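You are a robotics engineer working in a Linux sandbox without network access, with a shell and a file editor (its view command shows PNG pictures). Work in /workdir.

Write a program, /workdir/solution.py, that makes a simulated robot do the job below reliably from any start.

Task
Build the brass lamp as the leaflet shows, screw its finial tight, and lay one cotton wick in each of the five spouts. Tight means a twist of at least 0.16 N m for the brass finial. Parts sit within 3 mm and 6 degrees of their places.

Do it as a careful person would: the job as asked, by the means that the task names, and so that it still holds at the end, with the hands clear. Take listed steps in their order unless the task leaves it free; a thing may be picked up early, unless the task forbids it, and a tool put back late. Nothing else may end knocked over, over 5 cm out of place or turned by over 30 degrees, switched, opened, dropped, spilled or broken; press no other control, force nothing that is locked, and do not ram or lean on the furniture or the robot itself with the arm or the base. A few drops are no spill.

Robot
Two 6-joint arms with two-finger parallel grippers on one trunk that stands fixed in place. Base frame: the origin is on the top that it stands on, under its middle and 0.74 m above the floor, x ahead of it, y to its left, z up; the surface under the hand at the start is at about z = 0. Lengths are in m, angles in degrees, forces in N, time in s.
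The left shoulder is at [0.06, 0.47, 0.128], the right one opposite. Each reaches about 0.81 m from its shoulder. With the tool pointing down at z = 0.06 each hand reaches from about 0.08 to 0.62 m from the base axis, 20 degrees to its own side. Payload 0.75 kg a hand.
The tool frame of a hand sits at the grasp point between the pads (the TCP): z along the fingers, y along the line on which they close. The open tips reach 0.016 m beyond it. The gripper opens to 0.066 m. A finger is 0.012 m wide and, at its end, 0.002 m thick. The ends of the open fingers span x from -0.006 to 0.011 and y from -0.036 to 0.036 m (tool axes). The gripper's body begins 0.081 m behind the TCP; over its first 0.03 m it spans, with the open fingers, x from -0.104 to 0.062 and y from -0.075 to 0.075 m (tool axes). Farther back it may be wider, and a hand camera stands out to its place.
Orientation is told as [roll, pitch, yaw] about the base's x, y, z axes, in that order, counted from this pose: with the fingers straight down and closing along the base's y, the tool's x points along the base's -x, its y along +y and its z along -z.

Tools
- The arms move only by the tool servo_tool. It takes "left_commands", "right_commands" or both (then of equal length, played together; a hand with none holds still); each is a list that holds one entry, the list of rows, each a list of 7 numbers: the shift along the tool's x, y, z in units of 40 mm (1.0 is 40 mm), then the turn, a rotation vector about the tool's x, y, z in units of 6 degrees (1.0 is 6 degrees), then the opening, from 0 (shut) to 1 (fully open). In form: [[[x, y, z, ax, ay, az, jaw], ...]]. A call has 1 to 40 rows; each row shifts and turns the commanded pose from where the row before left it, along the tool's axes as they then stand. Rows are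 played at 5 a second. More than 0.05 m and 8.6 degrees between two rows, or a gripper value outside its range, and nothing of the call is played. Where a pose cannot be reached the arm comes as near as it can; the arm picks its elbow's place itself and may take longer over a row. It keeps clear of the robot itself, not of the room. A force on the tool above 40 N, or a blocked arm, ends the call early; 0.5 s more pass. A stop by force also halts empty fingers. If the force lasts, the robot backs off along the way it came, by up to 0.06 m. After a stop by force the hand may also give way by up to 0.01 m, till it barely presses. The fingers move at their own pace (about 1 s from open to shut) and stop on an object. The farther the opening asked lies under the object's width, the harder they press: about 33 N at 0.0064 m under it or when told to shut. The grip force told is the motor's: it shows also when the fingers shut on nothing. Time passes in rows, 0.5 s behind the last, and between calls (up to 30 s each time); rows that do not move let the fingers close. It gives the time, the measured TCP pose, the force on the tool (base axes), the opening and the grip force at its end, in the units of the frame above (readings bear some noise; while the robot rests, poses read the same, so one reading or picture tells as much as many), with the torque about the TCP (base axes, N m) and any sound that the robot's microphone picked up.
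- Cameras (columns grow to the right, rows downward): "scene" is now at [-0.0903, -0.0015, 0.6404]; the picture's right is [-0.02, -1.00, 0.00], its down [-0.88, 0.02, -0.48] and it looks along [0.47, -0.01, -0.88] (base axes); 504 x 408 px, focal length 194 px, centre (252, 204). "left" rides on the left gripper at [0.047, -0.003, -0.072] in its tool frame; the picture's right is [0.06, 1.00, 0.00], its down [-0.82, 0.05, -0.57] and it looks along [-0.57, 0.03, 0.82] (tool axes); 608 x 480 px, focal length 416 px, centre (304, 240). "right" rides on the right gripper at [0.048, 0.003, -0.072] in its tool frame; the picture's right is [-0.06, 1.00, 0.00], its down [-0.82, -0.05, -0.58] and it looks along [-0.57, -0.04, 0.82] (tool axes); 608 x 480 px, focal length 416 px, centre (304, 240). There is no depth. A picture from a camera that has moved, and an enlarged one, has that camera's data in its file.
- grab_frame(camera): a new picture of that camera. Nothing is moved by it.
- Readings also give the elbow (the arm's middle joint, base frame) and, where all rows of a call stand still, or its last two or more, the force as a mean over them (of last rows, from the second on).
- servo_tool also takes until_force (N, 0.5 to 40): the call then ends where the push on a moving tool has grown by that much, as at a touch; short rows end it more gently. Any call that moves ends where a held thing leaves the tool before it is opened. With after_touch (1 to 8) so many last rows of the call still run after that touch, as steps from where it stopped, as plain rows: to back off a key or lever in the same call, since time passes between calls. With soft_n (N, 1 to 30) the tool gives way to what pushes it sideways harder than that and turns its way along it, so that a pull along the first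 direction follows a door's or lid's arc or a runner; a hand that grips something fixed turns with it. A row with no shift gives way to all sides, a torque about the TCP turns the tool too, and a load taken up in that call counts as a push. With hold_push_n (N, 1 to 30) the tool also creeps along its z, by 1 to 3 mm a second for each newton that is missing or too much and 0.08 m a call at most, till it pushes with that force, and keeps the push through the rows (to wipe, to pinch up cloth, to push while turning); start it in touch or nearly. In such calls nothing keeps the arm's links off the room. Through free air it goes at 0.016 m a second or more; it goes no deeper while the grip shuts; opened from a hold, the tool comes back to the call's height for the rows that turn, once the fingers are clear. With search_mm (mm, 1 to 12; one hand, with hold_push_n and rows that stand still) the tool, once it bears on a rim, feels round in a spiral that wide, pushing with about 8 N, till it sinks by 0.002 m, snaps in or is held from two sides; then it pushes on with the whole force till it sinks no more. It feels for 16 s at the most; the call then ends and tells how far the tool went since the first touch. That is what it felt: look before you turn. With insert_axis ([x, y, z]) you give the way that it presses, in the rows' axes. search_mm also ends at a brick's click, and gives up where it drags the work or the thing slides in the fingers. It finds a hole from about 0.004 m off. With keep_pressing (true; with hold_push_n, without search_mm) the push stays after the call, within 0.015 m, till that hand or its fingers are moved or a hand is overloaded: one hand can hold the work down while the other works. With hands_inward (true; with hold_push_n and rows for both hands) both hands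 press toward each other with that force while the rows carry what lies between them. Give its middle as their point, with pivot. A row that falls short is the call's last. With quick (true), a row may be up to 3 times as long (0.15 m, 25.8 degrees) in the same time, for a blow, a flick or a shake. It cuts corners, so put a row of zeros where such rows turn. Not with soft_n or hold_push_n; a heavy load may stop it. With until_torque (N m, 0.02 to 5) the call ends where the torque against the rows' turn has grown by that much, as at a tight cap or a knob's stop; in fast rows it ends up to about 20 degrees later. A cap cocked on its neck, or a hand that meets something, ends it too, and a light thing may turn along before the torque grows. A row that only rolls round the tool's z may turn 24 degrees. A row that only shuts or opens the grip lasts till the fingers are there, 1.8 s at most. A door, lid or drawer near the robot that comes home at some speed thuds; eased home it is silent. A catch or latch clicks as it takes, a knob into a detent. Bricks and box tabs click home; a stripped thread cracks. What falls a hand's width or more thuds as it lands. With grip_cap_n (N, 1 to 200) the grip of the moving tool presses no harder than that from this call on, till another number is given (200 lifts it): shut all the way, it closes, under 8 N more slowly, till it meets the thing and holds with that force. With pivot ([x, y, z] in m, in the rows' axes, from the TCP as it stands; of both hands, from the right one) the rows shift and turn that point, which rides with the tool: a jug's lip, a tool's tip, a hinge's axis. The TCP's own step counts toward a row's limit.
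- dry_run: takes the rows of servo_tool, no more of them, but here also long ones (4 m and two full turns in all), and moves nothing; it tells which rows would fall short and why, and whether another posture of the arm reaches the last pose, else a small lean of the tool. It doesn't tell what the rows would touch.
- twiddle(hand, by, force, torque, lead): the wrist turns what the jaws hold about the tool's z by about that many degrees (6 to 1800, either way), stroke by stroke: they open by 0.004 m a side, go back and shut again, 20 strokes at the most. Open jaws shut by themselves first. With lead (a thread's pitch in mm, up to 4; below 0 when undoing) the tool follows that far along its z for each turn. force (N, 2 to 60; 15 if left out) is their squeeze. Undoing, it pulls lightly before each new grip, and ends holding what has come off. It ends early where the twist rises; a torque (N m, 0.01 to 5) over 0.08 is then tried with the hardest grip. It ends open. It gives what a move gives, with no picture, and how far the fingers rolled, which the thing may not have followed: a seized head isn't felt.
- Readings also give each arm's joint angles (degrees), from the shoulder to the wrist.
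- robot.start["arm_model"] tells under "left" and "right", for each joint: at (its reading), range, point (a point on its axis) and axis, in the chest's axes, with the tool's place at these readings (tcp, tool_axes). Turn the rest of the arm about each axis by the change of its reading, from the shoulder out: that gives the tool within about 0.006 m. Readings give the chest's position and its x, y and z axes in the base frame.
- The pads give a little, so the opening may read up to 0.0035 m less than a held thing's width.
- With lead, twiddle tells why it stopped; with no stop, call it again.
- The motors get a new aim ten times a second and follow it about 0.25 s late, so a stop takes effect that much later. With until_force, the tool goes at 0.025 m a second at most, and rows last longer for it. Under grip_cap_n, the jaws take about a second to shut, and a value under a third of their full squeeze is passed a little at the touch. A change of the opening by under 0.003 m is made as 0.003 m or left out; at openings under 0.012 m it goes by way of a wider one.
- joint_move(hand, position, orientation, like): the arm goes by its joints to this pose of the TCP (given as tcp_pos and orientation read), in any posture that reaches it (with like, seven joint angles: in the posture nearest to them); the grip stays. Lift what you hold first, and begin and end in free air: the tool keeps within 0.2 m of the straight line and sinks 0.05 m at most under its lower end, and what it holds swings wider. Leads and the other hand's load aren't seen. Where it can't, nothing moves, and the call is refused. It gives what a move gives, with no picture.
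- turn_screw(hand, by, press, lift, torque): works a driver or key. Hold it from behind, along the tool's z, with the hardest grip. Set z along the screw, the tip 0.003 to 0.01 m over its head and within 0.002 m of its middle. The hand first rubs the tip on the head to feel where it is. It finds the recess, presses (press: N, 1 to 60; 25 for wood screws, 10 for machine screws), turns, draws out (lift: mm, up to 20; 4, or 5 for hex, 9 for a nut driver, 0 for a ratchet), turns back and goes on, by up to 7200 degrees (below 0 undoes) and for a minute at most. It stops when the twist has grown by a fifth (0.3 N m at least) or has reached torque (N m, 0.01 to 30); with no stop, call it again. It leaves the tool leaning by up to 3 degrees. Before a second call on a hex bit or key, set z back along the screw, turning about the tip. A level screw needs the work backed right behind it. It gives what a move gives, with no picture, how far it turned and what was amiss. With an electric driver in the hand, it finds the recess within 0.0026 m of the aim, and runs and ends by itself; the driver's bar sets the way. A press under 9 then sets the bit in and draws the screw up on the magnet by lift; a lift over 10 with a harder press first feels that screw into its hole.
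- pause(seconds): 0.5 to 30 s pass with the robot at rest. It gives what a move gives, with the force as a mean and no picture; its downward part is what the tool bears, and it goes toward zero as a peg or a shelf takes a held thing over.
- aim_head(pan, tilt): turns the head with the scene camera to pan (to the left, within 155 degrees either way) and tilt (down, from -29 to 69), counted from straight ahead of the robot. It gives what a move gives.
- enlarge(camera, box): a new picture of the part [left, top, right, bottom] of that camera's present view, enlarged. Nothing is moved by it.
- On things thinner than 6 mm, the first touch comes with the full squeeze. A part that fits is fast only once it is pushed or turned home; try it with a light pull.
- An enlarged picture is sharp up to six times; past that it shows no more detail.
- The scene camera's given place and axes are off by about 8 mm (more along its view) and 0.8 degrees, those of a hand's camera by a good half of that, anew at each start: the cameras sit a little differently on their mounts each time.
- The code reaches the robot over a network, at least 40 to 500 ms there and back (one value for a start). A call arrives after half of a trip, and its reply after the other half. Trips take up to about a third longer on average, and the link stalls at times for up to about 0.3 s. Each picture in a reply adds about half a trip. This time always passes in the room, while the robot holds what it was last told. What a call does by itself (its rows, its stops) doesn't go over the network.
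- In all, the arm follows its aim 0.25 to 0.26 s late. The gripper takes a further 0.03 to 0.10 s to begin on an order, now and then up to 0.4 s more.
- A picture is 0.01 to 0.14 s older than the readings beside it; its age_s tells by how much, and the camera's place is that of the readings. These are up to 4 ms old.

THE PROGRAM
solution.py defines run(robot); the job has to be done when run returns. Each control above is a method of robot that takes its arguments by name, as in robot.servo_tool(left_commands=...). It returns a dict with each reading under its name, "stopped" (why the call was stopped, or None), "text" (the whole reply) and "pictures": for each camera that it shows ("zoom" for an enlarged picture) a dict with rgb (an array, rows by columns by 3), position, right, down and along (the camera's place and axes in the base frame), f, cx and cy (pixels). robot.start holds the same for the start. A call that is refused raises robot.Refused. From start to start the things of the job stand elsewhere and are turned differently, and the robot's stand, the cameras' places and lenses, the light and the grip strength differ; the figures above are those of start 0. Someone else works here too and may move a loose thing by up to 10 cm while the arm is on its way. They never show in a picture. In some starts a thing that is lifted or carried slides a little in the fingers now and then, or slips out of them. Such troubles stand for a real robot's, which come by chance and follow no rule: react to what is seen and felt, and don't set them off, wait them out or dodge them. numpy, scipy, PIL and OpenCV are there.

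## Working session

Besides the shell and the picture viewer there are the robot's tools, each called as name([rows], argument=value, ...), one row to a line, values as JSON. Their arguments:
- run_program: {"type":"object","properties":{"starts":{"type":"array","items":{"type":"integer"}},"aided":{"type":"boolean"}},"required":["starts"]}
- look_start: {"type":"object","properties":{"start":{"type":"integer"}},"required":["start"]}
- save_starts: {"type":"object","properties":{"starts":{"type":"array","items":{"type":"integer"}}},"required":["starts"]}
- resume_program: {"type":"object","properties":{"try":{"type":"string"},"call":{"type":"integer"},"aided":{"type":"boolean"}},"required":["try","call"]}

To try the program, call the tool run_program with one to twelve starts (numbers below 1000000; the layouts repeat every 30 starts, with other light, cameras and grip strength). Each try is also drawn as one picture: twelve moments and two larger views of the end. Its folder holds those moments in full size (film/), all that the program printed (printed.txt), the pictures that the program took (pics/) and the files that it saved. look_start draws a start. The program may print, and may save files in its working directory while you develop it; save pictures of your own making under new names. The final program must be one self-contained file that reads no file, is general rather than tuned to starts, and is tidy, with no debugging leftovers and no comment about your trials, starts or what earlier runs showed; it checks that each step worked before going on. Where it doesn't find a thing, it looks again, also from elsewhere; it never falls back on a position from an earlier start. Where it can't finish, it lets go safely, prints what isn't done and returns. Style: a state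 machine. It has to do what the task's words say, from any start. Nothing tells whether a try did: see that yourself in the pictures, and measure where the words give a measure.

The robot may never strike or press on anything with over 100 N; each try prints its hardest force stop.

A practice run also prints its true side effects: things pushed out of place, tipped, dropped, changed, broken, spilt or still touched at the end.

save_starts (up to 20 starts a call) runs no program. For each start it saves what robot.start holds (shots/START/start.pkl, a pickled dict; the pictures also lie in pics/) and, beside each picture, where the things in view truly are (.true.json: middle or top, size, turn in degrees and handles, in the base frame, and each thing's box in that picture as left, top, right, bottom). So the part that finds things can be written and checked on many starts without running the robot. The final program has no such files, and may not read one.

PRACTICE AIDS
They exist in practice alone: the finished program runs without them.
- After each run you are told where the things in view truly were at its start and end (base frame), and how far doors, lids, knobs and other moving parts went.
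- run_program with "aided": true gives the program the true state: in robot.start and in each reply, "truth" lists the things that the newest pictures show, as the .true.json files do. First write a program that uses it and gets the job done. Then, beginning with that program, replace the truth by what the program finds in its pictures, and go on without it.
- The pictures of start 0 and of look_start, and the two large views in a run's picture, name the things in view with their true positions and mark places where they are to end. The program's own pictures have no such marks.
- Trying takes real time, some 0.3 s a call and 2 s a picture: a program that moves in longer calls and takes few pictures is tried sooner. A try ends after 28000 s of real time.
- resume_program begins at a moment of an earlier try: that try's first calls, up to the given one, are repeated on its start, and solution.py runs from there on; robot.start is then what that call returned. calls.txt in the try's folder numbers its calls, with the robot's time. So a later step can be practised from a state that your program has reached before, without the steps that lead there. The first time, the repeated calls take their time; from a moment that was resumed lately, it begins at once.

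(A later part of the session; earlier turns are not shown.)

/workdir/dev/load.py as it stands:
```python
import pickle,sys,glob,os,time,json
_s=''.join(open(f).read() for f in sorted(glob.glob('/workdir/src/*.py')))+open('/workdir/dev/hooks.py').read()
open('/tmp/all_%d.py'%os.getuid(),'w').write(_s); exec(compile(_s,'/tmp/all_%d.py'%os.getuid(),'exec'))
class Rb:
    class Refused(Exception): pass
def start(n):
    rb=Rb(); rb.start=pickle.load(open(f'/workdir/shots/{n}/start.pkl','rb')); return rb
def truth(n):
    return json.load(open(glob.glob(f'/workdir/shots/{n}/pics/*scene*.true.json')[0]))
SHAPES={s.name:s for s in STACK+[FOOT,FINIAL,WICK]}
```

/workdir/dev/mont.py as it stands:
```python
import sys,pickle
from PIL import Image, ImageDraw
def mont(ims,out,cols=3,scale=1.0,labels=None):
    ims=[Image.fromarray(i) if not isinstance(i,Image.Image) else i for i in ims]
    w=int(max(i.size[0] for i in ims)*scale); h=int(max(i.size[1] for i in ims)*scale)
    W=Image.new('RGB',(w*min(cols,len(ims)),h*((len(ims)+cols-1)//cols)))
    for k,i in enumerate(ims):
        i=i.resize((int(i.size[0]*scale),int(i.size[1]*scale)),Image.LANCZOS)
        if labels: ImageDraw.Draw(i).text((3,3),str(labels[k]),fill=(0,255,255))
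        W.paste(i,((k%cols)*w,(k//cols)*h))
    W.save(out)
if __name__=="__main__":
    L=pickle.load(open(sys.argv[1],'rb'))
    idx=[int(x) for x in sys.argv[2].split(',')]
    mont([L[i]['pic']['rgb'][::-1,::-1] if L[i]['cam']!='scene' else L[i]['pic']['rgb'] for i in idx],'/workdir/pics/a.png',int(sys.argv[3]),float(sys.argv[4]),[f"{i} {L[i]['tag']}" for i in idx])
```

```bash
cd /workdir; cat src/g_plan.py src/h_rig.py
```

```text
# ---------------------------------------------------------------------------- planning

PICKING_PLAY = 16 * MM


def posture_cost(arm, q):
    """Low for postures in which the arm moves freely and precisely, infinite if forbidden."""
    _, _, elbow, forearm, wrist, hand = np.moveaxis(np.abs(q) / DEG, -1, 0)
    cost = (2 * ramp(wrist, 35, 11) + ramp(wrist, 112, 124) + 3 * ramp(elbow, 40, 20)
            + 2 * ramp(elbow, 140, 156) + (forearm / 90) ** 2 + ramp(hand, 130, 171))
    for shunned in arm.shunned:
        cost = cost + 4 * ramp(norm(q - shunned), 45 * DEG, 15 * DEG)
    return np.where(arm.linkage.allows(q, 4 * DEG), cost, np.inf)


def rate(world, arm, stages, width=FULL_OPENING, skip=(), others=None, room=1 * MM):
    """The cost of passing the tool through the stages, each a list of candidate poses.

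    It is infinite where a pose is out of reach or leaves less than room to something.
    """
    q = np.stack([arm.joints(stage) for stage in stages], 1)
    cost = posture_cost(arm, q).max(1)
    cost[np.abs(np.diff(q, axis=1)).max((1, 2), initial=0) > 70 * DEG] = np.inf
    for stage in range(len(stages)):
        left = np.nonzero(np.isfinite(cost))[0]
        for some in np.array_split(left, 1 + len(left) // 300) if len(left) else ():
            balls = arm_balls(arm, q[some, stage], width)
            ground, furniture, parts = world.gaps(balls, skip).min(-1)
            gap = np.minimum.reduce([furniture, parts, own_gap(arm, q[some, stage]) + room + 0.008])
            if others is not None:
                gap = np.minimum(gap, ball_gaps(balls, others).min(-1) - 0.012)
            clear = (gap > room) & (ground > room / 2)
            cost[some] += np.where(clear, 3 * ramp(gap, room + 0.012, room) / len(stages), np.inf)
    return cost


def backed_off(tool, distance=0.05):
    """The pose from which the tool approaches a grasp, and to which it withdraws."""
    return tool.shifted(distance * (0.15 * UP - tool.axis))


@dataclass
class Transfer:
    """How an arm takes a part (grip: the tool in the part's axes) and where it lets it go."""
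    cost: float
    arm: Arm
    part: Part
    grip: Pose
    width: float
    goal: Pose


def plan_transfer(world, arms, part, grasps, goals, goal_costs, hover):
    """The cheapest way to bring a part to one of the goals, coming down from the height hover."""
    shape, best = part.shape, None
    grasps = [(grip, width) for grip, width in grasps
              if np.min(shape.distance(grip.apply(hand_balls(width + 3 * MM)[:, :3]))
                        - hand_balls(width)[:, 3]) > -0.5 * MM]
    grips, width = Pose.stack([grip for grip, _ in grasps]), max(width for _, width in grasps)
    turns = Pose.upright(np.zeros(3), shape.spins())
    if shape.reversible:
        over = Pose(shape.height * UP, turn(X, math.pi)) @ turns
        turns = Pose(np.vstack([turns.p, over.p]), np.vstack([turns.R, over.R]))

    def askew(tools):
        """A cost for fingers that don't close level with each other."""
        return (np.maximum(np.abs(tools.R[:, 2, 1]) - abs(grips.R[0, 2, 1]), 0) / 0.25) ** 2

    picks = (part.pose @ turns @ grips[:, None]).flattened()
    for arm in arms:
        stages = [picks, backed_off(picks, 0.025), backed_off(picks), picks.shifted(0.04 * UP)]
        crossing = 3 * ramp(-arm.side * part.middle[1], -0.05, 0.2)
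        pick_costs = askew(picks) + crossing + rate(world, arm, stages, width + PICKING_PLAY, [part])
        pick_costs = pick_costs.reshape(len(grasps), -1)
        for index in np.argsort(pick_costs.min(1)):
            cost, taken = pick_costs[index].min(), turns[np.argmin(pick_costs[index])]
            if cost >= (best.cost if best else np.inf):
                break
            grip, places = taken @ grips[index], goals @ grips[index]
            above = places.shifted(np.outer(hover - goals.p[:, 2], UP))
            stages = [places, backed_off(places, shape.withdrawal), Pose((places.p + above.p) / 2, places.R),
                      above]
            costs = (cost + goal_costs + askew(places) + rate(world, arm, stages, width + shape.play, [part])
                     + 0.25 * np.nan_to_num(norm(arm.joints(places) - arm.joints(part.pose @ grip))))
            if costs.min() < (best.cost if best else np.inf):
                best = Transfer(costs.min(), arm, part, grip, width, goals[np.argmin(costs)] @ taken.inverse())
    return best


def plan_threading(world, arms, part):
    """To the rod; where the hand can't follow all the way, the part slides the rest."""
    slides = np.array([1, 10, 20, 30, 40, 55])[:, None] * MM
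    spins = np.arange(0, 360, 10) * DEG
    goals = Pose.upright(world.rod(SEATS[part.shape] + slides[..., None]), spins).flattened()
    return plan_transfer(world, arms, part, part.shape.grasps(range(-30, 61, 5)), goals,
                         (goals.p[:, 2] - SEATS[part.shape]) / 0.012, ROD_TOP + 0.02)


def plan_wick(world, arms, wick, seat):
    """To its seat in the dish, rolled about its length if that helps the arm."""
    goals = (seat @ Pose.upright(np.zeros(3), np.arange(0, 360, 10) * DEG)).shifted(1.5 * MM * UP)
    return plan_transfer(world, arms, wick, WICK.grasps([*range(-135, -44, 5), *range(45, 136, 5)]), goals,
                         0.0, seat.p[2] + 0.02)


@dataclass
class Stroke:
    """How an arm turns the finial: with the tool at this tilt, half either way from a heading."""
    arm: Arm
    tilt: int
    yaw: float
    half: float

    @property
    def step(self):
        """The turn per row that keeps the wrist at an easy pace."""
        return min(22 * DEG, 0.065 / max(math.sin(self.tilt * DEG), 0.01))

    @property
    def pace(self):
        return self.half / (20 + 4 * self.half / self.step)

    def tool(self, point):
        """The tool's pose in the middle of a stroke, with the finial's foot at that point."""
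        return Pose.upright(point, self.yaw) @ next(FINIAL.grasps([self.tilt]))[0]


def plan_strokes(world, arms, skip):
    """The longest sweep about the rod for each arm and each tilt, the quickest first."""
    yaws, strokes = np.arange(0, 360, 5) * DEG, []
    for arm in arms:
        for tilt in range(0, 41, 5):
            stages = [Stroke(arm, tilt, yaws, 0).tool(world.rod(z)) for z in (ROD_TOP + 5 * MM, SEATS[FINIAL])]
            q = arm.joints(stages[0])
            free = np.isfinite(rate(world, arm, stages, 2 * FINIAL.radius + FINIAL.play, skip))
            free &= (q[:, 2] > 27 * DEG) & (q[:, 4] > 20 * DEG)
            onward = free & np.roll(free, -1) & (np.abs(np.roll(q, -1, 0) - q).max(1) < 15 * DEG)
            runs = [np.argmin(np.roll(onward, -first)) for first in range(len(yaws))]
            half = min(max(runs) * 2.5 * DEG, 150 * DEG)
            if half > 15 * DEG:
                strokes.append(Stroke(arm, tilt, yaws[np.argmax(runs)] + max(runs) * 2.5 * DEG, half))
    return sorted(strokes, key=lambda stroke: -stroke.pace)


def plan_screwing(world, stroke, part):
    """To the rod's tip, held as the stroke needs it."""
    goals = Pose.upright(world.rod(ROD_TOP), np.array([stroke.yaw]))
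    return plan_transfer(world, [stroke.arm], part, [next(FINIAL.grasps([stroke.tilt]))], goals, 0.0,
                         ROD_TOP + 0.02)


def free_spots(world, part, taker, count=10):
    """Roomy places on the board, near the lamp or near the arm that is to take the part next."""
    grid = np.stack(np.meshgrid(np.arange(-0.1, 0.091, 0.03), np.arange(-0.24, 0.241, 0.03), BOARD_TOP), -1)
    spots = world.board.apply(grid.reshape(-1, 3))
    size = max(part.shape.radius, part.shape.height / 2) + 0.01
    gap = np.minimum(world.parts_distance(spots + 0.015 * UP, [part]), world.rails_distance(spots)) - size
    cost = 2 * ramp(gap, 0.045, 0) + norm(flat(spots - world.foot.pose.p)) / 0.15
    if taker:
        cost += 8 * ramp(norm(flat(spots - taker.linkage.shoulder)), 0.35, 0.65)
    order = [index for index in np.argsort(cost) if gap[index] > 0]
    chosen = []
    for index in order:
        if len(chosen) < count and all(norm(spots[index] - spots[other]) > 0.05 for other in chosen):
            chosen.append(index)
    return spots[chosen], cost[chosen]


def plan_standing(world, arms, part, taker=None):
    """To a free place on the board, upright."""
    spots, costs = free_spots(world, part, taker)
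    goals = Pose.upright(spots[:, None], np.arange(0, 360, 20) * DEG).flattened()
    return plan_transfer(world, arms, part, part.shape.grasps(range(-60, 71, 5)), goals,
                         np.repeat(costs, 18), 0.06)


def plan_laying(world, arms, part, taker=None):
    """To a free place, on its side with its top toward a shoulder, where it is easily stood up."""
    shape, goals, goal_costs = part.shape, [], []
    tilt = shape.rests[np.argmin(np.abs(shape.rests - math.pi / 2))]
    for spot, cost in zip(*free_spots(world, part, taker)):
        toward = min((arm.linkage.shoulder - spot for arm in arms), key=norm)
        for yaw in math.atan2(toward[1], toward[0]) + np.array([-30, 30]) * DEG:
            for spin in (0, math.pi):
                axes = turn(UP, yaw) @ turn(Y, tilt) @ turn(UP, spin)
                goals.append(world.rested(shape, Pose(spot + 0.03 * UP - axes @ shape.middle, axes)))
                goal_costs.append(cost)
    return plan_transfer(world, arms, part, shape.grasps(range(-170, 181, 10)), Pose.stack(goals),
                         np.array(goal_costs), 0.07)


def viewpoints(arm, targets, yaws, tilts, distances, dip=0.0):
    """Tool poses whose camera has a target at dip beyond its middle, away from the fingers."""
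    mount = arm.calibration.mount
    offsets = mount.p + np.outer(distances, turn(Y, dip) @ mount.axis)
    axes = tool_axes(np.radians(yaws)[:, None], np.radians(tilts)).reshape(-1, 1, 3, 3)
    return Pose(np.reshape(targets, (-1, 1, 1, 3)) - (axes @ offsets[..., None])[..., 0], axes).flattened()


def plan_calibration(world, arm, random, count=7):
    """Postures that look at the board's corners and edges and differ as much as they can."""
    spots = np.array([[-1, 1, 0], [1, 1, 0], [-1, 0.4, 0], [1, 0.3, 0]]) * [*BOARD_HALF, 0] * [1, arm.side, 1]
    poses = viewpoints(arm, world.board.apply(spots), range(0, 360, 20), (-10, 10, 30, 45), (0.2, 0.3), 8 * DEG)
    cost = rate(world, arm, [poses], room=0.035) + 0.5 * random.random(len(poses.p))
    cost[poses.p[:, 2] < 0.08] = np.inf
    q = arm.joints(poses[cost < min(cost.min() + 2.5, 1e3)])
    chosen = [arm.q]
    for _ in range(count if len(q) else 0):
        apart = norm((q[:, None] - np.array(chosen)) * [1.5, 1.5, 1, 1, 1, 0.5]).min(1)
        chosen.append(q[np.argmax(apart)])
    tour, chosen = chosen[:1], chosen[1:]
    while chosen:
        tour.append(chosen.pop(np.argmin(norm(np.array(chosen) - tour[-1]))))
    return tour[1:]


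def plan_view(world, arm, target, tilts, distances):
    """The easiest posture from which the camera sees the target, or None."""
    poses = viewpoints(arm, target, range(0, 360, 20), tilts, distances, 8 * DEG)
    cost = rate(world, arm, [poses], room=0.02)
    return arm.joints(poses[np.argmin(cost)]) if np.isfinite(cost.min()) else None


def plan_watching(world, arm, slopes, points, others, screen, wanted):
    """A posture from which the camera sees the points at the rod's tip from the side.

    slopes are the angles (degrees) at which it may look down, others balls to keep clear of
    and screen those that may hide the points. The view should show offsets along wanted.
    """
    target = world.rod(ROD_TOP + 0.01)
    poses = viewpoints(arm, target, range(0, 360, 10), 47 - np.array(slopes), (0.19, 0.23), 8 * DEG)
    poses = Pose(np.vstack([poses.p, arm.pose.p]), np.vstack([poses.R, arm.pose.R[None]]))
    cost = rate(world, arm, [poses], others=others, room=0.008)
    cameras = poses @ arm.calibration.mount
    sights = target - cameras.p
    slope = angle_between(sights[-1], UP) / DEG - 90
    stays = (angle_between(cameras.axis[-1], sights[-1]) < 12 * DEG and norm(sights[-1]) < 0.25
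             and min(slopes) - 3 < slope < max(slopes) + 3)
    cost[-1] += -2 if stays else np.inf
    across = norm(np.cross(unit(flat(sights)), wanted))
    cost += norm(wanted) * (6 * ramp(across, 0.95, 0.5) + 20 * ramp(across, 0.5, 0))
    for index in np.nonzero(np.isfinite(cost))[0]:
        cost[index] += 5 * hidden_by(screen, cameras.p[index], points).mean()
    if not np.isfinite(cost.min()):
        raise Setback(f"the {arm.name} hand finds no place to watch the rod from")
    return arm.joints(poses[np.argmin(cost)])


def waypoints_near(arm, ends, random, count=70):
    """Random postures round each end of a route and above the way between them."""
    sizes = random.choice([0.02, 0.04, 0.08], (count, 1))
    twists = sizes * (random.normal(size=(count, 6)) * [1, 1, 0.7, 3, 3, 3] + [0, 0, 1.2, 0, 0, 0])
    twists[:3] = np.outer([0.05, 0.12, 0.2], [0, 0, 1, 0, 0, 0])
    between = ends[0] + random.random((count, 6)) * (ends[1] - ends[0])
    between += random.random((count, 1)) * (np.radians([0, -25, 100, 0, 85, 0]) - between) * [0, 1, 1, 1, 1, 0]
    between[:, 0] += random.normal(size=count) * 20 * DEG
    q = np.vstack([between] + [arm.joints(arm.calibration.tool(end).nudged(twists)) for end in ends])
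    return q[arm.linkage.allows(q)]


def plan_route(world, arm, goal, others, room, random):
    """Waypoints that take the arm to the goal's joint angles, or None."""
    def measure(q):
        balls = arm_balls(arm, q, max(arm.width, arm.jaw), arm.held)
        return balls[..., :3], np.vstack([world.gaps(balls), [ball_gaps(balls, others) - 0.01]])

    def free(q):
        """Where every ball keeps the room, or gains on what little it has at the ends."""
        places, gaps = measure(q)
        needed = np.minimum(*(gap - 2 * MM + 0.25 * norm(places - place) for place, gap in zip(
            end_places, np.moveaxis(end_gaps, 1, 0)[:, :, None])))
        return (own_gap(arm, q) > own_room) & np.all(gaps > np.minimum(needed, room), (0, 2))

    def joined(a, b):
        path = np.linspace(a, b, 3 + int(np.abs(b - a) @ [0.5, 0.5, 0.4, 0.2, 0.2, 0.1] / 0.02))[1:-1]
        return free(path[::5]).all() and free(path).all()

    ends = np.array([arm.q, goal])
    end_places, end_gaps = measure(ends)
    own_room = min(0, own_gap(arm, ends).min() - 3 * MM)
    if joined(*ends):
        return ends[1:]
    nodes = waypoints_near(arm, ends, random)
    nodes = np.vstack([ends, nodes[free(nodes)]])
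    lengths = norm((nodes[:, None] - nodes) * [2, 2, 2, 1, 1, 0.5]) + 0.3
    checked = np.zeros(lengths.shape, bool)
    for _ in range(400):
        onward, route = dijkstra(lengths, indices=1, return_predecessors=True)[1], [0]
        if onward[0] < 0:
            break
        while route[-1] != 1:
            route.append(onward[route[-1]])
        for a, b in sorted(zip(route, route[1:]), key=min):
            if not (checked[a, b] or joined(nodes[a], nodes[b])):
                lengths[a, b] = lengths[b, a] = np.inf
                break
            checked[a, b] = checked[b, a] = True
        else:
            return nodes[route[1:]]
    return None


# ---------------------------------------------------------------------------- the robot

class Rig:
    """The two arms and three cameras, and the moves and looks that the steps share."""

    def __init__(self, robot):
        self.robot = robot
        self.arms = {name: Arm(robot, name) for name in ("left", "right")}
        self.lenses = {name: Picture(data) for name, data in robot.start["pictures"].items()}
        self.head = self.world = None
        self.room, self.random = 0.035, np.random.default_rng(0)

    def other(self, arm):
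        return self.arms["left" if arm.name == "right" else "right"]

    def look(self, camera, target=None, half=0.0):
        """A new picture; with a target, enlarged to show that far round it."""
        arm = self.arms.get(camera)
        if target is None:
            picture = Picture(self.robot.grab_frame(camera=camera)["pictures"][camera])
        else:
            lens = self.lenses[camera]
            lens.pose = arm.calibration.camera(arm.q) if arm else self.head
            reach = lens.size * np.clip(half * lens.scale(target) / lens.size[1], 1 / 12, 0.5)
            middle = np.clip(lens.project(target), reach, lens.size - reach)
            box = np.rint([*(middle - reach), *(middle + reach)]).astype(int).tolist()
            picture = Picture(self.robot.enlarge(camera=camera, box=box)["pictures"]["zoom"])
        if arm:
            arm.q = arm.linkage.inverse(picture.told @ arm.calibration.told_mount.inverse())
            picture.pose = arm.calibration.camera(arm.q)
        elif self.head:
            picture.pose = self.head
        return picture

    def travel(self, arm, goal, speed=0.04):
        """Takes the arm to these joint angles, moving the other one away if it is in the way."""
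        if not arm.tracked:
            arm.jump(arm.q)
        if np.abs(goal - arm.q).max() < 0.5 * DEG:
            return
        other = self.other(arm)
        for room in (self.room, self.room / 2):
            for make_way in (False, True):
                others = arm_balls(other, other.q, other.width, other.held)
                blocked = ball_gaps(arm_balls(arm, goal, arm.jaw, arm.held), others).min() < 0.01
                if (make_way or blocked) and not other.held and not arm.parking:
                    self.park(other)
                    others = arm_balls(other, other.q, other.width)
                route = plan_route(self.world, arm, goal, others, room, self.random)
                if route is not None:
                    arm.follow(arm.timed(route, speed), still=1)
                    arm.tracked = np.abs(arm.q - goal).max() < 3 * DEG
                    if not arm.tracked:
                        raise Setback(f"the {arm.name} arm didn't arrive")
                    return
        arm.shunned.append(goal)
        raise Setback(f"the {arm.name} arm finds no free way")

    def park(self, arm):
        """Puts the hand high up on its own side, out of the head camera's view of the board."""
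        arm.parking = True
        try:
            self.travel(arm, np.radians([-10 * arm.side, -20, 100, 0, 80, 0]))
        finally:
            arm.parking = False

    def find_board(self):
        for tilt in (None, 60, 69, 50):
            if tilt:
                self.robot.aim_head(pan=0, tilt=tilt)
            self.head = None
            picture = self.look("scene")
            board = find_board(picture)
            if board:
                board = self.world.board if self.world and self.world.foot else board
                fit = sight_board(picture, board, (0.01, 1 * DEG), (12, 6, 3, 2))
                log("board", board.p, fit.support)  # dev
                if fit.support > 0.4:
                    self.head = corrected_camera(picture, fit)
                    return board
        raise Setback("the work board isn't in sight")

    def calibrate(self, arm):
        """Finds where the hand and its camera truly are, from the fingers and the board's edges."""
        calibration = arm.calibration = Calibration(arm.linkage, arm.calibration.told_mount)
        views = []

        def sight(q, picture, sure):
            picture.pose = calibration.camera(q)
            fit = sight_board(picture, self.world.board, *(
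                ((0.004, 1 * DEG), (15, 6, 3)) if sure else ((0.012, 3 * DEG), (60, 25, 8, 4, 3))))
            if fit.support * fit.count > 15:
                calibration.add_board(q, picture, fit)

        for goal in plan_calibration(self.world, arm, self.random):
            try:
                self.travel(arm, goal)
            except Setback as setback:
                log("calibration view skipped", setback)  # dev
                continue
            picture = self.look(arm.name)
            picture.pose = calibration.mount
            eye = Pose(picture.pose.p, np.eye(3))
            fit = fit_outline(lambda picture, pose: finger_outline(picture, pose @ eye.inverse(), arm.width),
                              [picture], eye, spread(0.006, 0.8 * DEG), (40, 20, 8, 4, 3), trust=4)
            if fit.support > 0.4:
                calibration.add_fingers(picture, fit)
                calibration.solve()
            views.append((arm.q, picture))
            sight(*views[-1], len(calibration.sightings) > 3)
            calibration.solve()
            log("cal", len(views), fit.support, np.degrees(calibration.offsets))  # dev
        for _ in range(2):
            calibration.sightings = []
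            for view in views:
                sight(*view, True)
            misfits = calibration.solve()
        log("calibrated", arm.name, misfits, np.degrees(calibration.offsets), calibration.values[6:9] / MM, np.degrees(calibration.values[9:12]), calibration.values[12:15] / MM)  # dev
        if (np.sum(misfits < 6) < 5 or not calibration.finger_sightings
                or np.abs(calibration.values / calibration.DOUBT).max() > 5):
            calibration.set(np.zeros(18))
            raise Setback(f"the {arm.name} arm's views of the board don't agree")
        arm.calibrated = True

    def hand_screen(self, *arms):
        """The hands as balls that may hide things from a camera, less the camera's own housing."""
        return np.vstack([moved_balls(arm.pose, hand_balls(arm.width)) for arm in arms])
```

```bash
cd /workdir; cat dev/hooks.py dev/ex8.py dev/build.py dev/rec.py; for s in 0 11 2 4 13 7 1 18; do echo "== $s"; grep -n "Setback" runs/015_start$s/printed.txt | cut -c1-200 | head -20; done
```

```text
import pickle, time, traceback, types, zlib, base64
KEPT, CLOCK, SNAPS = [], [None], []
np.set_printoptions(precision=2, suppress=True, linewidth=220)
def log(*args):
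    print("[%3d %5.0f]" % (CLOCK[0].calls, CLOCK[0].time) if CLOCK[0] else "", *[("%.2f" % a if isinstance(a, (float, np.floating)) else a) for a in args])
def _plain(v):
    if isinstance(v, Pose): return ("Pose", v.p, v.R)
    if isinstance(v, Picture): return ("Picture", v.call, v.pose.p, v.pose.R)
    return v
def keep(**entry):
    KEPT.append({k: _plain(v) for k, v in entry.items()} | {"call": CLOCK[0].calls if CLOCK[0] else 0})
def freeze(v, memo):
    if isinstance(v, Shape): return ("@shape", v.name)
    if isinstance(v, types.MethodType): return ("@method", v.__name__)
    if type(v).__name__ in ("Recorder", "Rb"): return ("@robot",)
    if globals().get(type(v).__name__) is type(v) and hasattr(v, "__dict__"):
        if id(v) in memo: return ("@ref", id(v))
        memo[id(v)] = v
        return ("@obj", id(v), type(v).__name__, {k: freeze(x, memo) for k, x in v.__dict__.items() if k != "rgb"})
    if isinstance(v, dict): return ("@dict", [(freeze(k, memo), freeze(x, memo)) for k, x in v.items() if not (isinstance(k, str) and k in ("pictures", "truth"))])
    if isinstance(v, (list, tuple, set)): return ("@" + type(v).__name__, [freeze(x, memo) for x in v])
    return v
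def thaw(v, robot, memo):
    if not isinstance(v, tuple): return v
    if v[0] == "@shape": return next(s for s in [FOOT, WICK, *SEATS] if s.name == v[1])
    if v[0] == "@method": return getattr(next(iter(memo.values())), v[1], None)
    if v[0] == "@robot": return robot
    if v[0] == "@ref": return memo[v[1]]
    if v[0] == "@obj":
        memo[v[1]] = o = object.__new__(globals()[v[2]])
        for k, x in v[3].items(): o.__dict__[k] = thaw(x, robot, memo)
        return o
    if v[0] == "@dict": return {thaw(k, robot, memo): thaw(x, robot, memo) for k, x in v[1]}
    return dict(list=list, tuple=tuple, set=set)[v[0][1:]](thaw(x, robot, memo) for x in v[1])
def snap(job, label):
    log("STATE", label)
    if CLOCK[0]: SNAPS.append((CLOCK[0].calls, label, zlib.compress(pickle.dumps(freeze(job, {})))))
_init = Picture.__init__
def _picture(self, data):
    _init(self, data); self.call = CLOCK[0].calls if CLOCK[0] else 0
Picture.__init__ = _picture
def true_of(reply, name):
    return [(t["centre"], t["yaw"], t["tilt"], t["foot_top_z"][1]) for t in reply.get("truth") or [] if name in t["name"]]
RESUME = None
class Recorder:
    def __init__(self, robot):
        self.robot, self.start, self.Refused, self.calls, self.time, self.record = robot, robot.start, robot.Refused, 0, 0, []
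        if RESUME: self.calls = RESUME[0]; self.record = [("replayed", {}, "replayed")] * RESUME[0]
    def __getattr__(self, name):
        def call(**args):
            self.calls += 1
            try: reply = getattr(self.robot, name)(**args)
            except self.Refused as e:
                self.record.append((name, args, "refused: " + str(e))); raise
            self.time = reply.get("time", self.time)
            slim = dict(reply); slim["pictures"] = {c: {k: v for k, v in p.items() if k != "rgb"} for c, p in reply.get("pictures", {}).items()}
            self.record.append((name, args, slim))
            if "heard" in reply.get("text", "") or reply.get("stopped"): log("   TEXT", name, [l for l in reply["text"].split("\n") if "heard" in l or "stopped" in l])
            return reply
        return call
def run(robot):
    CLOCK[0] = rec = Recorder(robot)
    try:
        JOB[0] = thaw(pickle.loads(zlib.decompress(base64.b64decode(RESUME[2]))), rec, {}) if RESUME else Job(rec)
        main(JOB[0])
    except Exception:
        print(traceback.format_exc())
    finally:
        snap(JOB[0], "end")
        pickle.dump(dict(start=None if RESUME else robot.start, record=rec.record, kept=KEPT, snaps=SNAPS), open("rec.pkl", "wb"))
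JOB = [None]
def main(job):
    job.run(getattr(job, RESUME[1])) if RESUME else job.run(job.orient)
def main(job):
    x = round(job.robot.start["left_tcp_pos"][1], 3)
    mode = "bare" if x in (0.121, 0.137, 0.136, 0.21) else "wicks" if x in (0.343, 0.17, 0.215) else "full"
    log("MODE", mode)
    choose = Job.choose
    def chosen(self):
        w = self.world
        if mode == "bare":
            placed = w.placed
            w.placed = lambda shape: True if shape in STACK else placed(shape)
            try: return choose(self)
            finally: del w.placed
        if mode == "wicks" and w.placed(SLEEVE) and w.empty_seats():
            if not getattr(self, "dish_found", 0): self.find_dish(); self.dish_found = 1
            placed, self.tight = w.placed, True
            w.placed = lambda shape: True if shape is FINIAL else placed(shape)
            try: return choose(self)
            finally: del w.placed; self.tight = False
        return choose(self)
    chosen.__name__ = "choose"
    Job.choose = chosen
    try: job.run(job.orient)
    finally: Job.choose = choose
"""build.py [final] [extra.py ...] [RUN@CALL[@state]]"""
import glob,sys,pickle,base64
s=''.join(open(f).read() for f in sorted(glob.glob('/workdir/src/*.py')))
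if 'final' in sys.argv:
    s=''.join(l for l in s.splitlines(True) if not l.rstrip().endswith('# dev'))
else:
    s+=open('/workdir/dev/hooks.py').read()
    for extra in sys.argv[1:]:
        if '@' in extra:
            tag,call,*state=extra.split('@'); d=glob.glob(f'/workdir/runs/{tag}*')[0]
            snaps=pickle.load(open(d+'/rec.pkl','rb'))['snaps']
            c,label,data=[x for x in snaps if x[0]==int(call)][-1]
            label=state[0] if state else label
            s+=f'\nRESUME = {(c,label,base64.b64encode(data).decode())!r}\n'; print('resume',d,c,label)
        else: s+='\n'+open(extra).read()
compile(s,'solution.py','exec'); open('/workdir/solution.py','w').write(s); print(len(s.splitlines()),'lines')
exec(open('/workdir/dev/load.py').read())
sys.path.insert(0,'/workdir/dev')
from mont import mont
from PIL import Image
class Run:
    def __init__(self,tag):
        self.dir=glob.glob(f'/workdir/runs/{tag}*')[0]; d=pickle.load(open(self.dir+'/rec.pkl','rb'))
        self.start,self.record,self.kept,self.state,self.snaps=d['start'],d['record'],d['kept'],d.get('state'),d.get('snaps')
        files=sorted(f for f in glob.glob(self.dir+'/pics/*.png') if not os.path.basename(f).startswith('000'))
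        files.sort(key=lambda f:int(os.path.basename(f).split('_')[0]))
        calls=[i+1 for i,r in enumerate(self.record) if not isinstance(r[2],str) and r[2].get('pictures')]
        self.files=dict(zip(calls,files[len(files)-len(calls):]))
    def data(self,call):
        p=dict(list(self.record[call-1][2]['pictures'].values())[0]); p['rgb']=np.array(Image.open(self.files[call]).convert('RGB')); return p
    def picture(self,entry):
        _,call,p,R=entry; pic=Picture(self.data(call)); pic.pose=Pose(p,R); return pic
    def job(self,call=1e9):
        return thaw(pickle.loads(zlib.decompress([x for x in self.snaps if x[0]<=call][-1][2])),Rb(),{})
    def arms(self):
        rb=Rb(); rb.start=self.start; arms={h:Arm(rb,h) for h in('left','right')}
        for h in arms:
            arms[h].calibration.told_mount=Pose(*self.state['mount'][h]); arms[h].calibration.set(self.state['cal'][h])
        return arms
    def show(self,calls,cols=3,scale=1.0,out='/workdir/pics/a.png'):
        ims=[]
        for c in calls:
            a=self.record[c-1][1]; rgb=self.data(c)['rgb']
            rgb=(255*(rgb/255)**0.75).astype(np.uint8)
            ims.append(rgb if a.get('camera')=='scene' else np.ascontiguousarray(rgb[::-1,::-1]))
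        mont(ims,out,cols,scale,['%d %s'%(c,self.record[c-1][1].get('camera')) for c in calls])
P=lambda e:Pose(e[1],e[2])
def draw(p,groups,flip=True,k=1):
    im=cv2.resize((255*(p.rgb/255)**0.7).astype(np.uint8),None,fx=k,fy=k,interpolation=cv2.INTER_CUBIC)
    for pts,n,j in groups:
        for u in p.project(pts): cv2.circle(im,tuple(np.int32((u+0.5)*k*8-4).tolist()),12,(0,255,255) if j is brass_edge else (0,255,0),-1,cv2.LINE_AA,3)
    return np.ascontiguousarray(im[::-1,::-1]) if flip else im
if __name__=='__main__':
    r=Run(sys.argv[1])
    if len(sys.argv)>2: r.show([int(c) for c in sys.argv[2].split(',')],int(sys.argv[3]) if len(sys.argv)>3 else 3,float(sys.argv[4]) if len(sys.argv)>4 else 1)
    else: print(list(r.files))
def world_of(r):
    s=r.state; W=World(Pose(*s['board'])); W.rails=s['rails']; mk=lambda t:Part(SHAPES[t[0]],Pose(t[1],t[2]))
    W.foot=mk(s['foot']); W.loose=[mk(t) for t in s['loose']]; W.built=[mk(t) for t in s['built']]; return W
== 0
== 11
== 2
== 4
92:Setback: the vase piece isn't in the fingers as it should be
143:Setback: the left arm was stopped: stopped in row 4 (left hand): the held thing left the tool; the commanded pose is now the measured one
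212:Setback: the stem bead doesn't go down the rod
== 13
130:Setback: the small collar doesn't go down the rod
172:Setback: the small collar doesn't go down the rod
270:Setback: the right arm was stopped: stopped in row 5 (right hand): the held thing left the tool; the commanded pose is now the measured one
306:Setback: the top sleeve is no longer where it was
328:Setback: the left arm finds no free way
357:Setback: the top sleeve and the rod aren't seen well enough
360:Setback: the left arm finds no free way
== 7
42:Setback: the bell piece is no longer where it was
106:Setback: the left arm finds no free way
268:Setback: the top sleeve doesn't go down the rod
314:Setback: the top sleeve doesn't go down the rod
437:Setback: the left arm can't go straight there
571:Setback: the finial isn't between the fingers
== 1
499:Setback: the finial isn't between the fingers
747:Setback: the finial isn't between the fingers
1024:Setback: the finial isn't between the fingers
1654:Setback: the wick isn't in the fingers as it should be
== 18
110:Setback: the left arm was stopped: stopped in row 5 (left hand): the held thing left the tool; the commanded pose is now the measured one
8380:Setback: the dish isn't seen well enough
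8401:Setback: the dish isn't seen well enough
8422:Setback: the dish isn't seen well enough
8443:Setback: the dish isn't seen well enough
```

```bash
cd /workdir; cat src/a_base.py src/b_picture.py
```

```text
"""Builds the brass lamp: stem pieces, oil dish, sleeve, finial and five wicks.

The work board defines the frame in which everything is planned. Each arm calibrates
itself against the board's edges and its own fingers, parts are located by fitting their
outlines to pictures, and a state machine (class Job) runs and checks the leaflet's steps.
Lengths are in metres and angles in radians unless a name says otherwise.
"""
import math
from dataclasses import dataclass

import cv2
import numpy as np
from scipy import ndimage
from scipy.optimize import least_squares
from scipy.sparse.csgraph import dijkstra

MM = 0.001
DEG = math.pi / 180
X, Y, UP = np.eye(3)


class Setback(Exception):
    """A step did not work out; the state machine looks again and retries."""


class Stopped(Setback):
    """The robot has ended a move early."""


# ---------------------------------------------------------------------------- geometry

def norm(v):
    return np.linalg.norm(v, axis=-1)


def unit(v):
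    v = np.asarray(v, float)
    return v / np.maximum(norm(v), 1e-12)[..., None]


def flat(v):
    return np.asarray(v, float) * [1, 1, 0]


def wrap(angle):
    return (angle + math.pi) % (2 * math.pi) - math.pi


def heading(angle):
    return np.stack([np.cos(angle), np.sin(angle), np.zeros_like(angle, float)], -1)


def angle_between(a, b):
    return np.arccos(np.clip(np.sum(unit(a) * unit(b), -1), -1, 1))


def rotation(vector):
    """Rotation matrices for rotation vectors."""
    vector = np.asarray(vector, float)
    angle = norm(vector)[..., None, None]
    k = np.cross(np.eye(3), unit(vector)[..., None, :])
    return np.eye(3) + np.sin(angle) * k + (1 - np.cos(angle)) * k @ k


def turn(axis, angle):
    return rotation(np.multiply.outer(angle, axis))


def rotation_vector(R):
    """Inverse of rotation(), for angles short of a half turn."""
    skew = np.stack([R[..., 2, 1] - R[..., 1, 2], R[..., 0, 2] - R[..., 2, 0],
                     R[..., 1, 0] - R[..., 0, 1]], -1) / 2
    cosine = (np.trace(R, axis1=-2, axis2=-1) - 1) / 2
    return unit(skew) * np.arctan2(norm(skew), cosine)[..., None]


def swing(a, b):
    """The shortest rotation that takes direction a to direction b."""
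    axis = np.cross(a, b)
    if norm(axis) < 1e-9:
        axis = np.cross(a, X if abs(a[0]) < 0.9 else Y)
    return rotation(unit(axis) * angle_between(a, b))


@dataclass
class Pose:
    """A position and an orientation, or stacks of them."""
    p: np.ndarray
    R: np.ndarray

    def __matmul__(self, other):
        return Pose(self.p + (self.R @ other.p[..., None])[..., 0], self.R @ other.R)

    def __getitem__(self, index):
        return Pose(self.p[index], self.R[index])

    @property
    def axis(self):
        return self.R[..., 2]

    def inverse(self):
        back = np.swapaxes(self.R, -1, -2)
        return Pose(-(back @ self.p[..., None])[..., 0], back)

    def apply(self, points):
        return points @ np.swapaxes(self.R, -1, -2) + self.p[..., None, :]

    def at(self, point):
        return self.p + self.R @ np.asarray(point, float)

    def shifted(self, shift):
        return Pose(self.p + shift, self.R)

    def nudged(self, twist):
        """Shifted by twist[:3] and turned about its own origin by twist[3:]."""
        return Pose(self.p + twist[..., :3], rotation(twist[..., 3:]) @ self.R)

    def minus(self, other):
        """The twist that nudges other onto this pose."""
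        spin = rotation_vector(self.R @ np.swapaxes(other.R, -1, -2))
        return np.concatenate([self.p - other.p, spin], -1)

    def flattened(self):
        """As a plain list of poses, whatever the shape of the stack."""
        shape = np.broadcast_shapes(self.p.shape[:-1], self.R.shape[:-2])
        return Pose(np.broadcast_to(self.p, shape + (3,)).reshape(-1, 3),
                    np.broadcast_to(self.R, shape + (3, 3)).reshape(-1, 3, 3))

    @staticmethod
    def stack(poses):
        return Pose(np.array([pose.p for pose in poses]), np.array([pose.R for pose in poses]))

    @staticmethod
    def upright(point, yaw=0.0):
        return Pose(point + np.zeros(np.shape(yaw) + (3,)), turn(UP, yaw))

    @staticmethod
    def along(point, axis):
        return Pose(np.asarray(point, float),
                    turn(UP, math.atan2(axis[1], axis[0])) @ turn(Y, angle_between(axis, UP)))


ORIGIN = Pose(np.zeros(3), np.eye(3))
FINGERS_DOWN = np.diag([-1.0, 1.0, -1.0])


def tool_axes(yaw, tilt=0.0):
    """Fingers down, then swung by tilt to point toward the heading yaw."""
    return turn(UP, yaw) @ turn(Y, -np.asarray(tilt)) @ FINGERS_DOWN


# ---------------------------------------------------------------------------- pictures

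def ramp(value, low, high):
    return np.clip((value - low) / (high - low), 0, 1)


def redness(rgb):
    return np.log((rgb[..., 0] + 6) / (rgb[..., 1] + 6))


def yellowness(rgb):
    return np.log((rgb[..., 1] + 6) / (rgb[..., 2] + 6))


def is_brass(rgb):
    return ramp(yellowness(rgb), 0.3, 0.5)


def is_board(rgb):
    return ramp(redness(rgb), 0.26, 0.38) * ramp(yellowness(rgb), 0.45, 0.33)


def is_pale(rgb):
    return (ramp(rgb[..., 1], 45, 70) * ramp(redness(rgb), 0.3, 0.2)
            * ramp(yellowness(rgb), 0.5, 0.38))


def board_edge(inner, outer):
    return is_board(inner) * is_pale(outer)


def finger_edge(inner, outer):
    inner, outer = inner.max(-1), outer.max(-1)
    return ramp(inner, 75, 55) * ramp(outer - inner, 15, 35)


def brass_edge(inner, outer):
    return (0.1 + 0.9 * is_brass(inner)) * (1 - 0.85 * is_brass(outer))


def cotton_edge(inner, outer):
    return (0.1 + 0.9 * is_pale(inner)) * (1 - 0.85 * is_pale(outer))


def hole_edge(inner, outer):
    return ramp(outer[..., 1] / (inner[..., 1] + 4), 1.2, 1.8) * ramp(yellowness(outer), 0.1, 0.3)


class Picture:
    """An image with its lens data and the camera's pose (axes: right, down, along)."""

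    def __init__(self, data):
        self.rgb = cv2.GaussianBlur(np.asarray(data["rgb"], np.float32), (0, 0), 0.7)
        self.size = np.array(self.rgb.shape[1::-1])
        self.f = data["f"]
        self.centre = np.array([data["cx"], data["cy"]]) - 0.5
        u, _, v = np.linalg.svd(np.column_stack([data["right"], data["down"], data["along"]]))
        self.told = Pose(np.array(data["position"], float), u @ v)
        self.pose = self.told

    def local(self, points):
        return (points - self.pose.p) @ self.pose.R

    def project(self, points):
        c = self.local(points)
        return self.centre + self.f * c[..., :2] / np.maximum(c[..., 2:], 1e-3)

    def ray(self, pixels):
        xy = (np.asarray(pixels, float) - self.centre) / self.f
        return unit(np.concatenate([xy, np.ones_like(xy[..., :1])], -1)) @ self.pose.R.T

    def on_level(self, pixels, z):
        """Where the rays through these pixels meet the height z."""
        ray = self.ray(pixels)
        return self.pose.p + ray * (z - self.pose.p[2]) / np.minimum(ray[..., 2:], -1e-3)

    def shows(self, points, margin=3):
        pixels = self.project(points)
        return np.all((pixels > margin) & (pixels < self.size - 1 - margin), -1)

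    def scale(self, point):
        """Pixels per metre at that point."""
        return self.f / max(self.local(point)[2], 0.01)

    def sample(self, pixels):
        grid = np.asarray(pixels, np.float32)
        grid = grid.reshape(len(grid), -1, 2)
        colours = cv2.remap(self.rgb, grid[..., 0], grid[..., 1], cv2.INTER_LINEAR,
                            borderMode=cv2.BORDER_REPLICATE)
        return colours.reshape(np.shape(pixels)[:-1] + (3,))

    def across(self, points, normals):
        """Image directions across an outline, and pixels gained that way per metre moved."""
        c = self.local(points)
        direction = unit((normals @ self.pose.R)[:, :2])
        lean = -np.sum(direction * c[:, :2], -1, keepdims=True) / c[:, 2:]
        return direction, self.f / c[:, 2:] * np.hstack([direction, lean]) @ self.pose.R.T

    def edges(self, points, normals, judge, reach):
        """Offsets (pixels, outward) of the best colour step near each outline point."""
        steps = np.arange(-math.ceil(reach) - 3, math.ceil(reach) + 3.1, 0.5)
        direction, _ = self.across(points, normals)
        pixels = self.project(points)[:, None] + direction[:, None] * steps[:, None]
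        strip = self.sample(pixels)
        logs = np.log(strip + 12)
        score = (np.minimum(norm(logs[:, 8:-4] - logs[:, 4:-8]), 1.5)
                 * judge(strip[:, 1:-11], strip[:, 11:-1])
                 * np.all((pixels[:, 6:-6] > 3) & (pixels[:, 6:-6] < self.size - 4), -1))
        best = np.argmax(score * (1 - 0.4 * (steps[6:-6] / (reach + 1)) ** 2), 1)
        rows = np.arange(len(points))[:, None]
        window = best[:, None] + np.arange(1, 12)
        colours = strip[rows, window]
        slope = np.sum(np.diff(colours, axis=1) * unit(colours[:, 8] - colours[:, 2])[:, None], -1)
        slope = np.maximum(slope - 0.35 * slope.max(1, keepdims=True), 1e-6)
        offset = np.sum(slope * (steps[window[:, :-1]] + 0.25), 1) / slope.sum(1)
        return offset, ramp(score[rows[:, 0], best], 0.06, 0.25)


def sight_normals(eye, points, tangents, outward):
    """Outward normals of the planes through the eye and each piece of an edge."""
    normals = unit(np.cross(points - eye, tangents))
    return normals * np.sign(np.sum(normals * outward, -1, keepdims=True) + 1e-12)


@dataclass
class Fit:
    """A fitted pose, with the information that the pictures gave and how well they agree."""
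    pose: Pose
    information: np.ndarray
    pull: np.ndarray
    support: float
    count: int


def fit_outline(outline, pictures, pose, prior, reaches, anchor=None, trust=40):
    """Moves a model until its outline lies on the pictures' edges.

    outline(picture, pose) yields (points, normals, judge) groups. prior is a 6x6
    information matrix that ties the pose to anchor. reaches are the search widths, in
    pixels, of the successive rounds. A group counts as at most trust independent points.
    """
    anchor = anchor or pose
    for reach in reaches:
        slopes, offsets, weights, found = [np.zeros((0, 6))], [[]], [[]], [[]]
        for picture in pictures:
            for points, normals, judge in outline(picture, pose):
                seen = picture.shows(points)
                if seen.any():
                    points, normals = points[seen], normals[seen]
                    offset, strength = picture.edges(points, normals, judge, reach)
                    gain = picture.across(points, normals)[1]
                    slopes.append(np.hstack([gain, np.cross(points - pose.p, gain)]))
                    offsets.append(offset)
                    weights.append(strength * min(1, trust / len(points)) / 0.7 ** 2)
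                    found.append(strength)
        slopes, offsets, weights, found = map(np.concatenate, (slopes, offsets, weights, found))
        drift, step = anchor.minus(pose), np.zeros(6)
        for width in np.geomspace(reach, max(0.8, reach / 5), 5):
            agreed = weights / (1 + ((offsets - slopes @ step) / width) ** 2) ** 2
            information = slopes.T @ (agreed[:, None] * slopes)
            step = np.linalg.solve(information + prior,
                                   slopes.T @ (agreed * offsets) + prior @ drift)
        pose = pose.nudged(step)
    misses = offsets - slopes @ step
    close = found * ramp(np.abs(misses), 2.2, 1.0)
    return Fit(pose, information, slopes.T @ (agreed * misses),
               float(close.sum() / max(len(close), 1)), len(close))


def spread(shift, tilt):
    """A prior with these standard deviations of position and orientation."""
    return np.diag(np.concatenate([np.ones(3) / shift, np.ones(3) / tilt]) ** 2)


# ---------------------------------------------------------------------------- the board

BOARD_HALF = np.array([0.14, 0.29])
BOARD_TOP, BOARD_ROUNDING = 0.012, 0.0035
RAIL_TOP, RAIL_OFFSET, RAIL_HALF = 0.02, 0.017, np.array([0.003, 0.09, 0.02])


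def board_outline(picture, board):
    eye = board.inverse().at(picture.pose.p)
    for side in (X, -X, Y, -Y):
        along = np.cross(UP, side)
        depth, length = abs(side[:2] @ BOARD_HALF), abs(along[:2] @ BOARD_HALF)
        height = BOARD_ROUNDING if eye @ side > depth else BOARD_TOP - BOARD_ROUNDING
        points = (side * (depth - BOARD_ROUNDING) + UP * height
                  + np.outer(np.arange(-length + 0.01, length - 0.005, 0.006), along))
        points = points[unit(eye - points)[:, 2] > 0.36]
        normals = sight_normals(eye, points, along, side)
        yield board.apply(points + BOARD_ROUNDING * normals), normals @ board.R.T, board_edge


def find_board(picture):
    """The board's pose from the largest red area, or None."""
    red = ndimage.binary_opening(is_board(picture.rgb) > 0.5)
    rows, columns = np.nonzero(red)
    points = picture.on_level(np.column_stack([columns, rows]), BOARD_TOP)
    red[rows, columns] = norm(points - [0.3, 0, 0]) < 0.55
    labels, count = ndimage.label(red)
    if count == 0:
        return None
    rows, columns = np.nonzero(labels == np.argmax(np.bincount(labels.ravel())[1:]) + 1)
    points = picture.on_level(np.column_stack([columns, rows]), BOARD_TOP)[:, :2]
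    middle, sides, angle = cv2.minAreaRect(points.astype(np.float32))
    if np.abs(np.sort(sides) - 2 * BOARD_HALF).max() > 0.06:
        return None
    angle = angle * DEG + (math.pi / 2 if sides[0] > sides[1] else 0)
    return Pose.upright([*middle, 0], wrap(2 * angle) / 2)


def sight_board(picture, board, doubt, reaches):
    """Fits the board in a picture; doubt is that of the camera's place and direction."""
    about_camera = Pose(picture.pose.p, np.eye(3))
    offset = about_camera.inverse() @ board
    return fit_outline(lambda picture, pose: board_outline(picture, pose @ offset), [picture],
                       about_camera, spread(*doubt), reaches, trust=12)


def corrected_camera(picture, fit):
    """The camera pose at which the fitted model would be where it truly is."""
    return Pose(picture.pose.p, np.eye(3)) @ fit.pose.inverse() @ picture.pose
```

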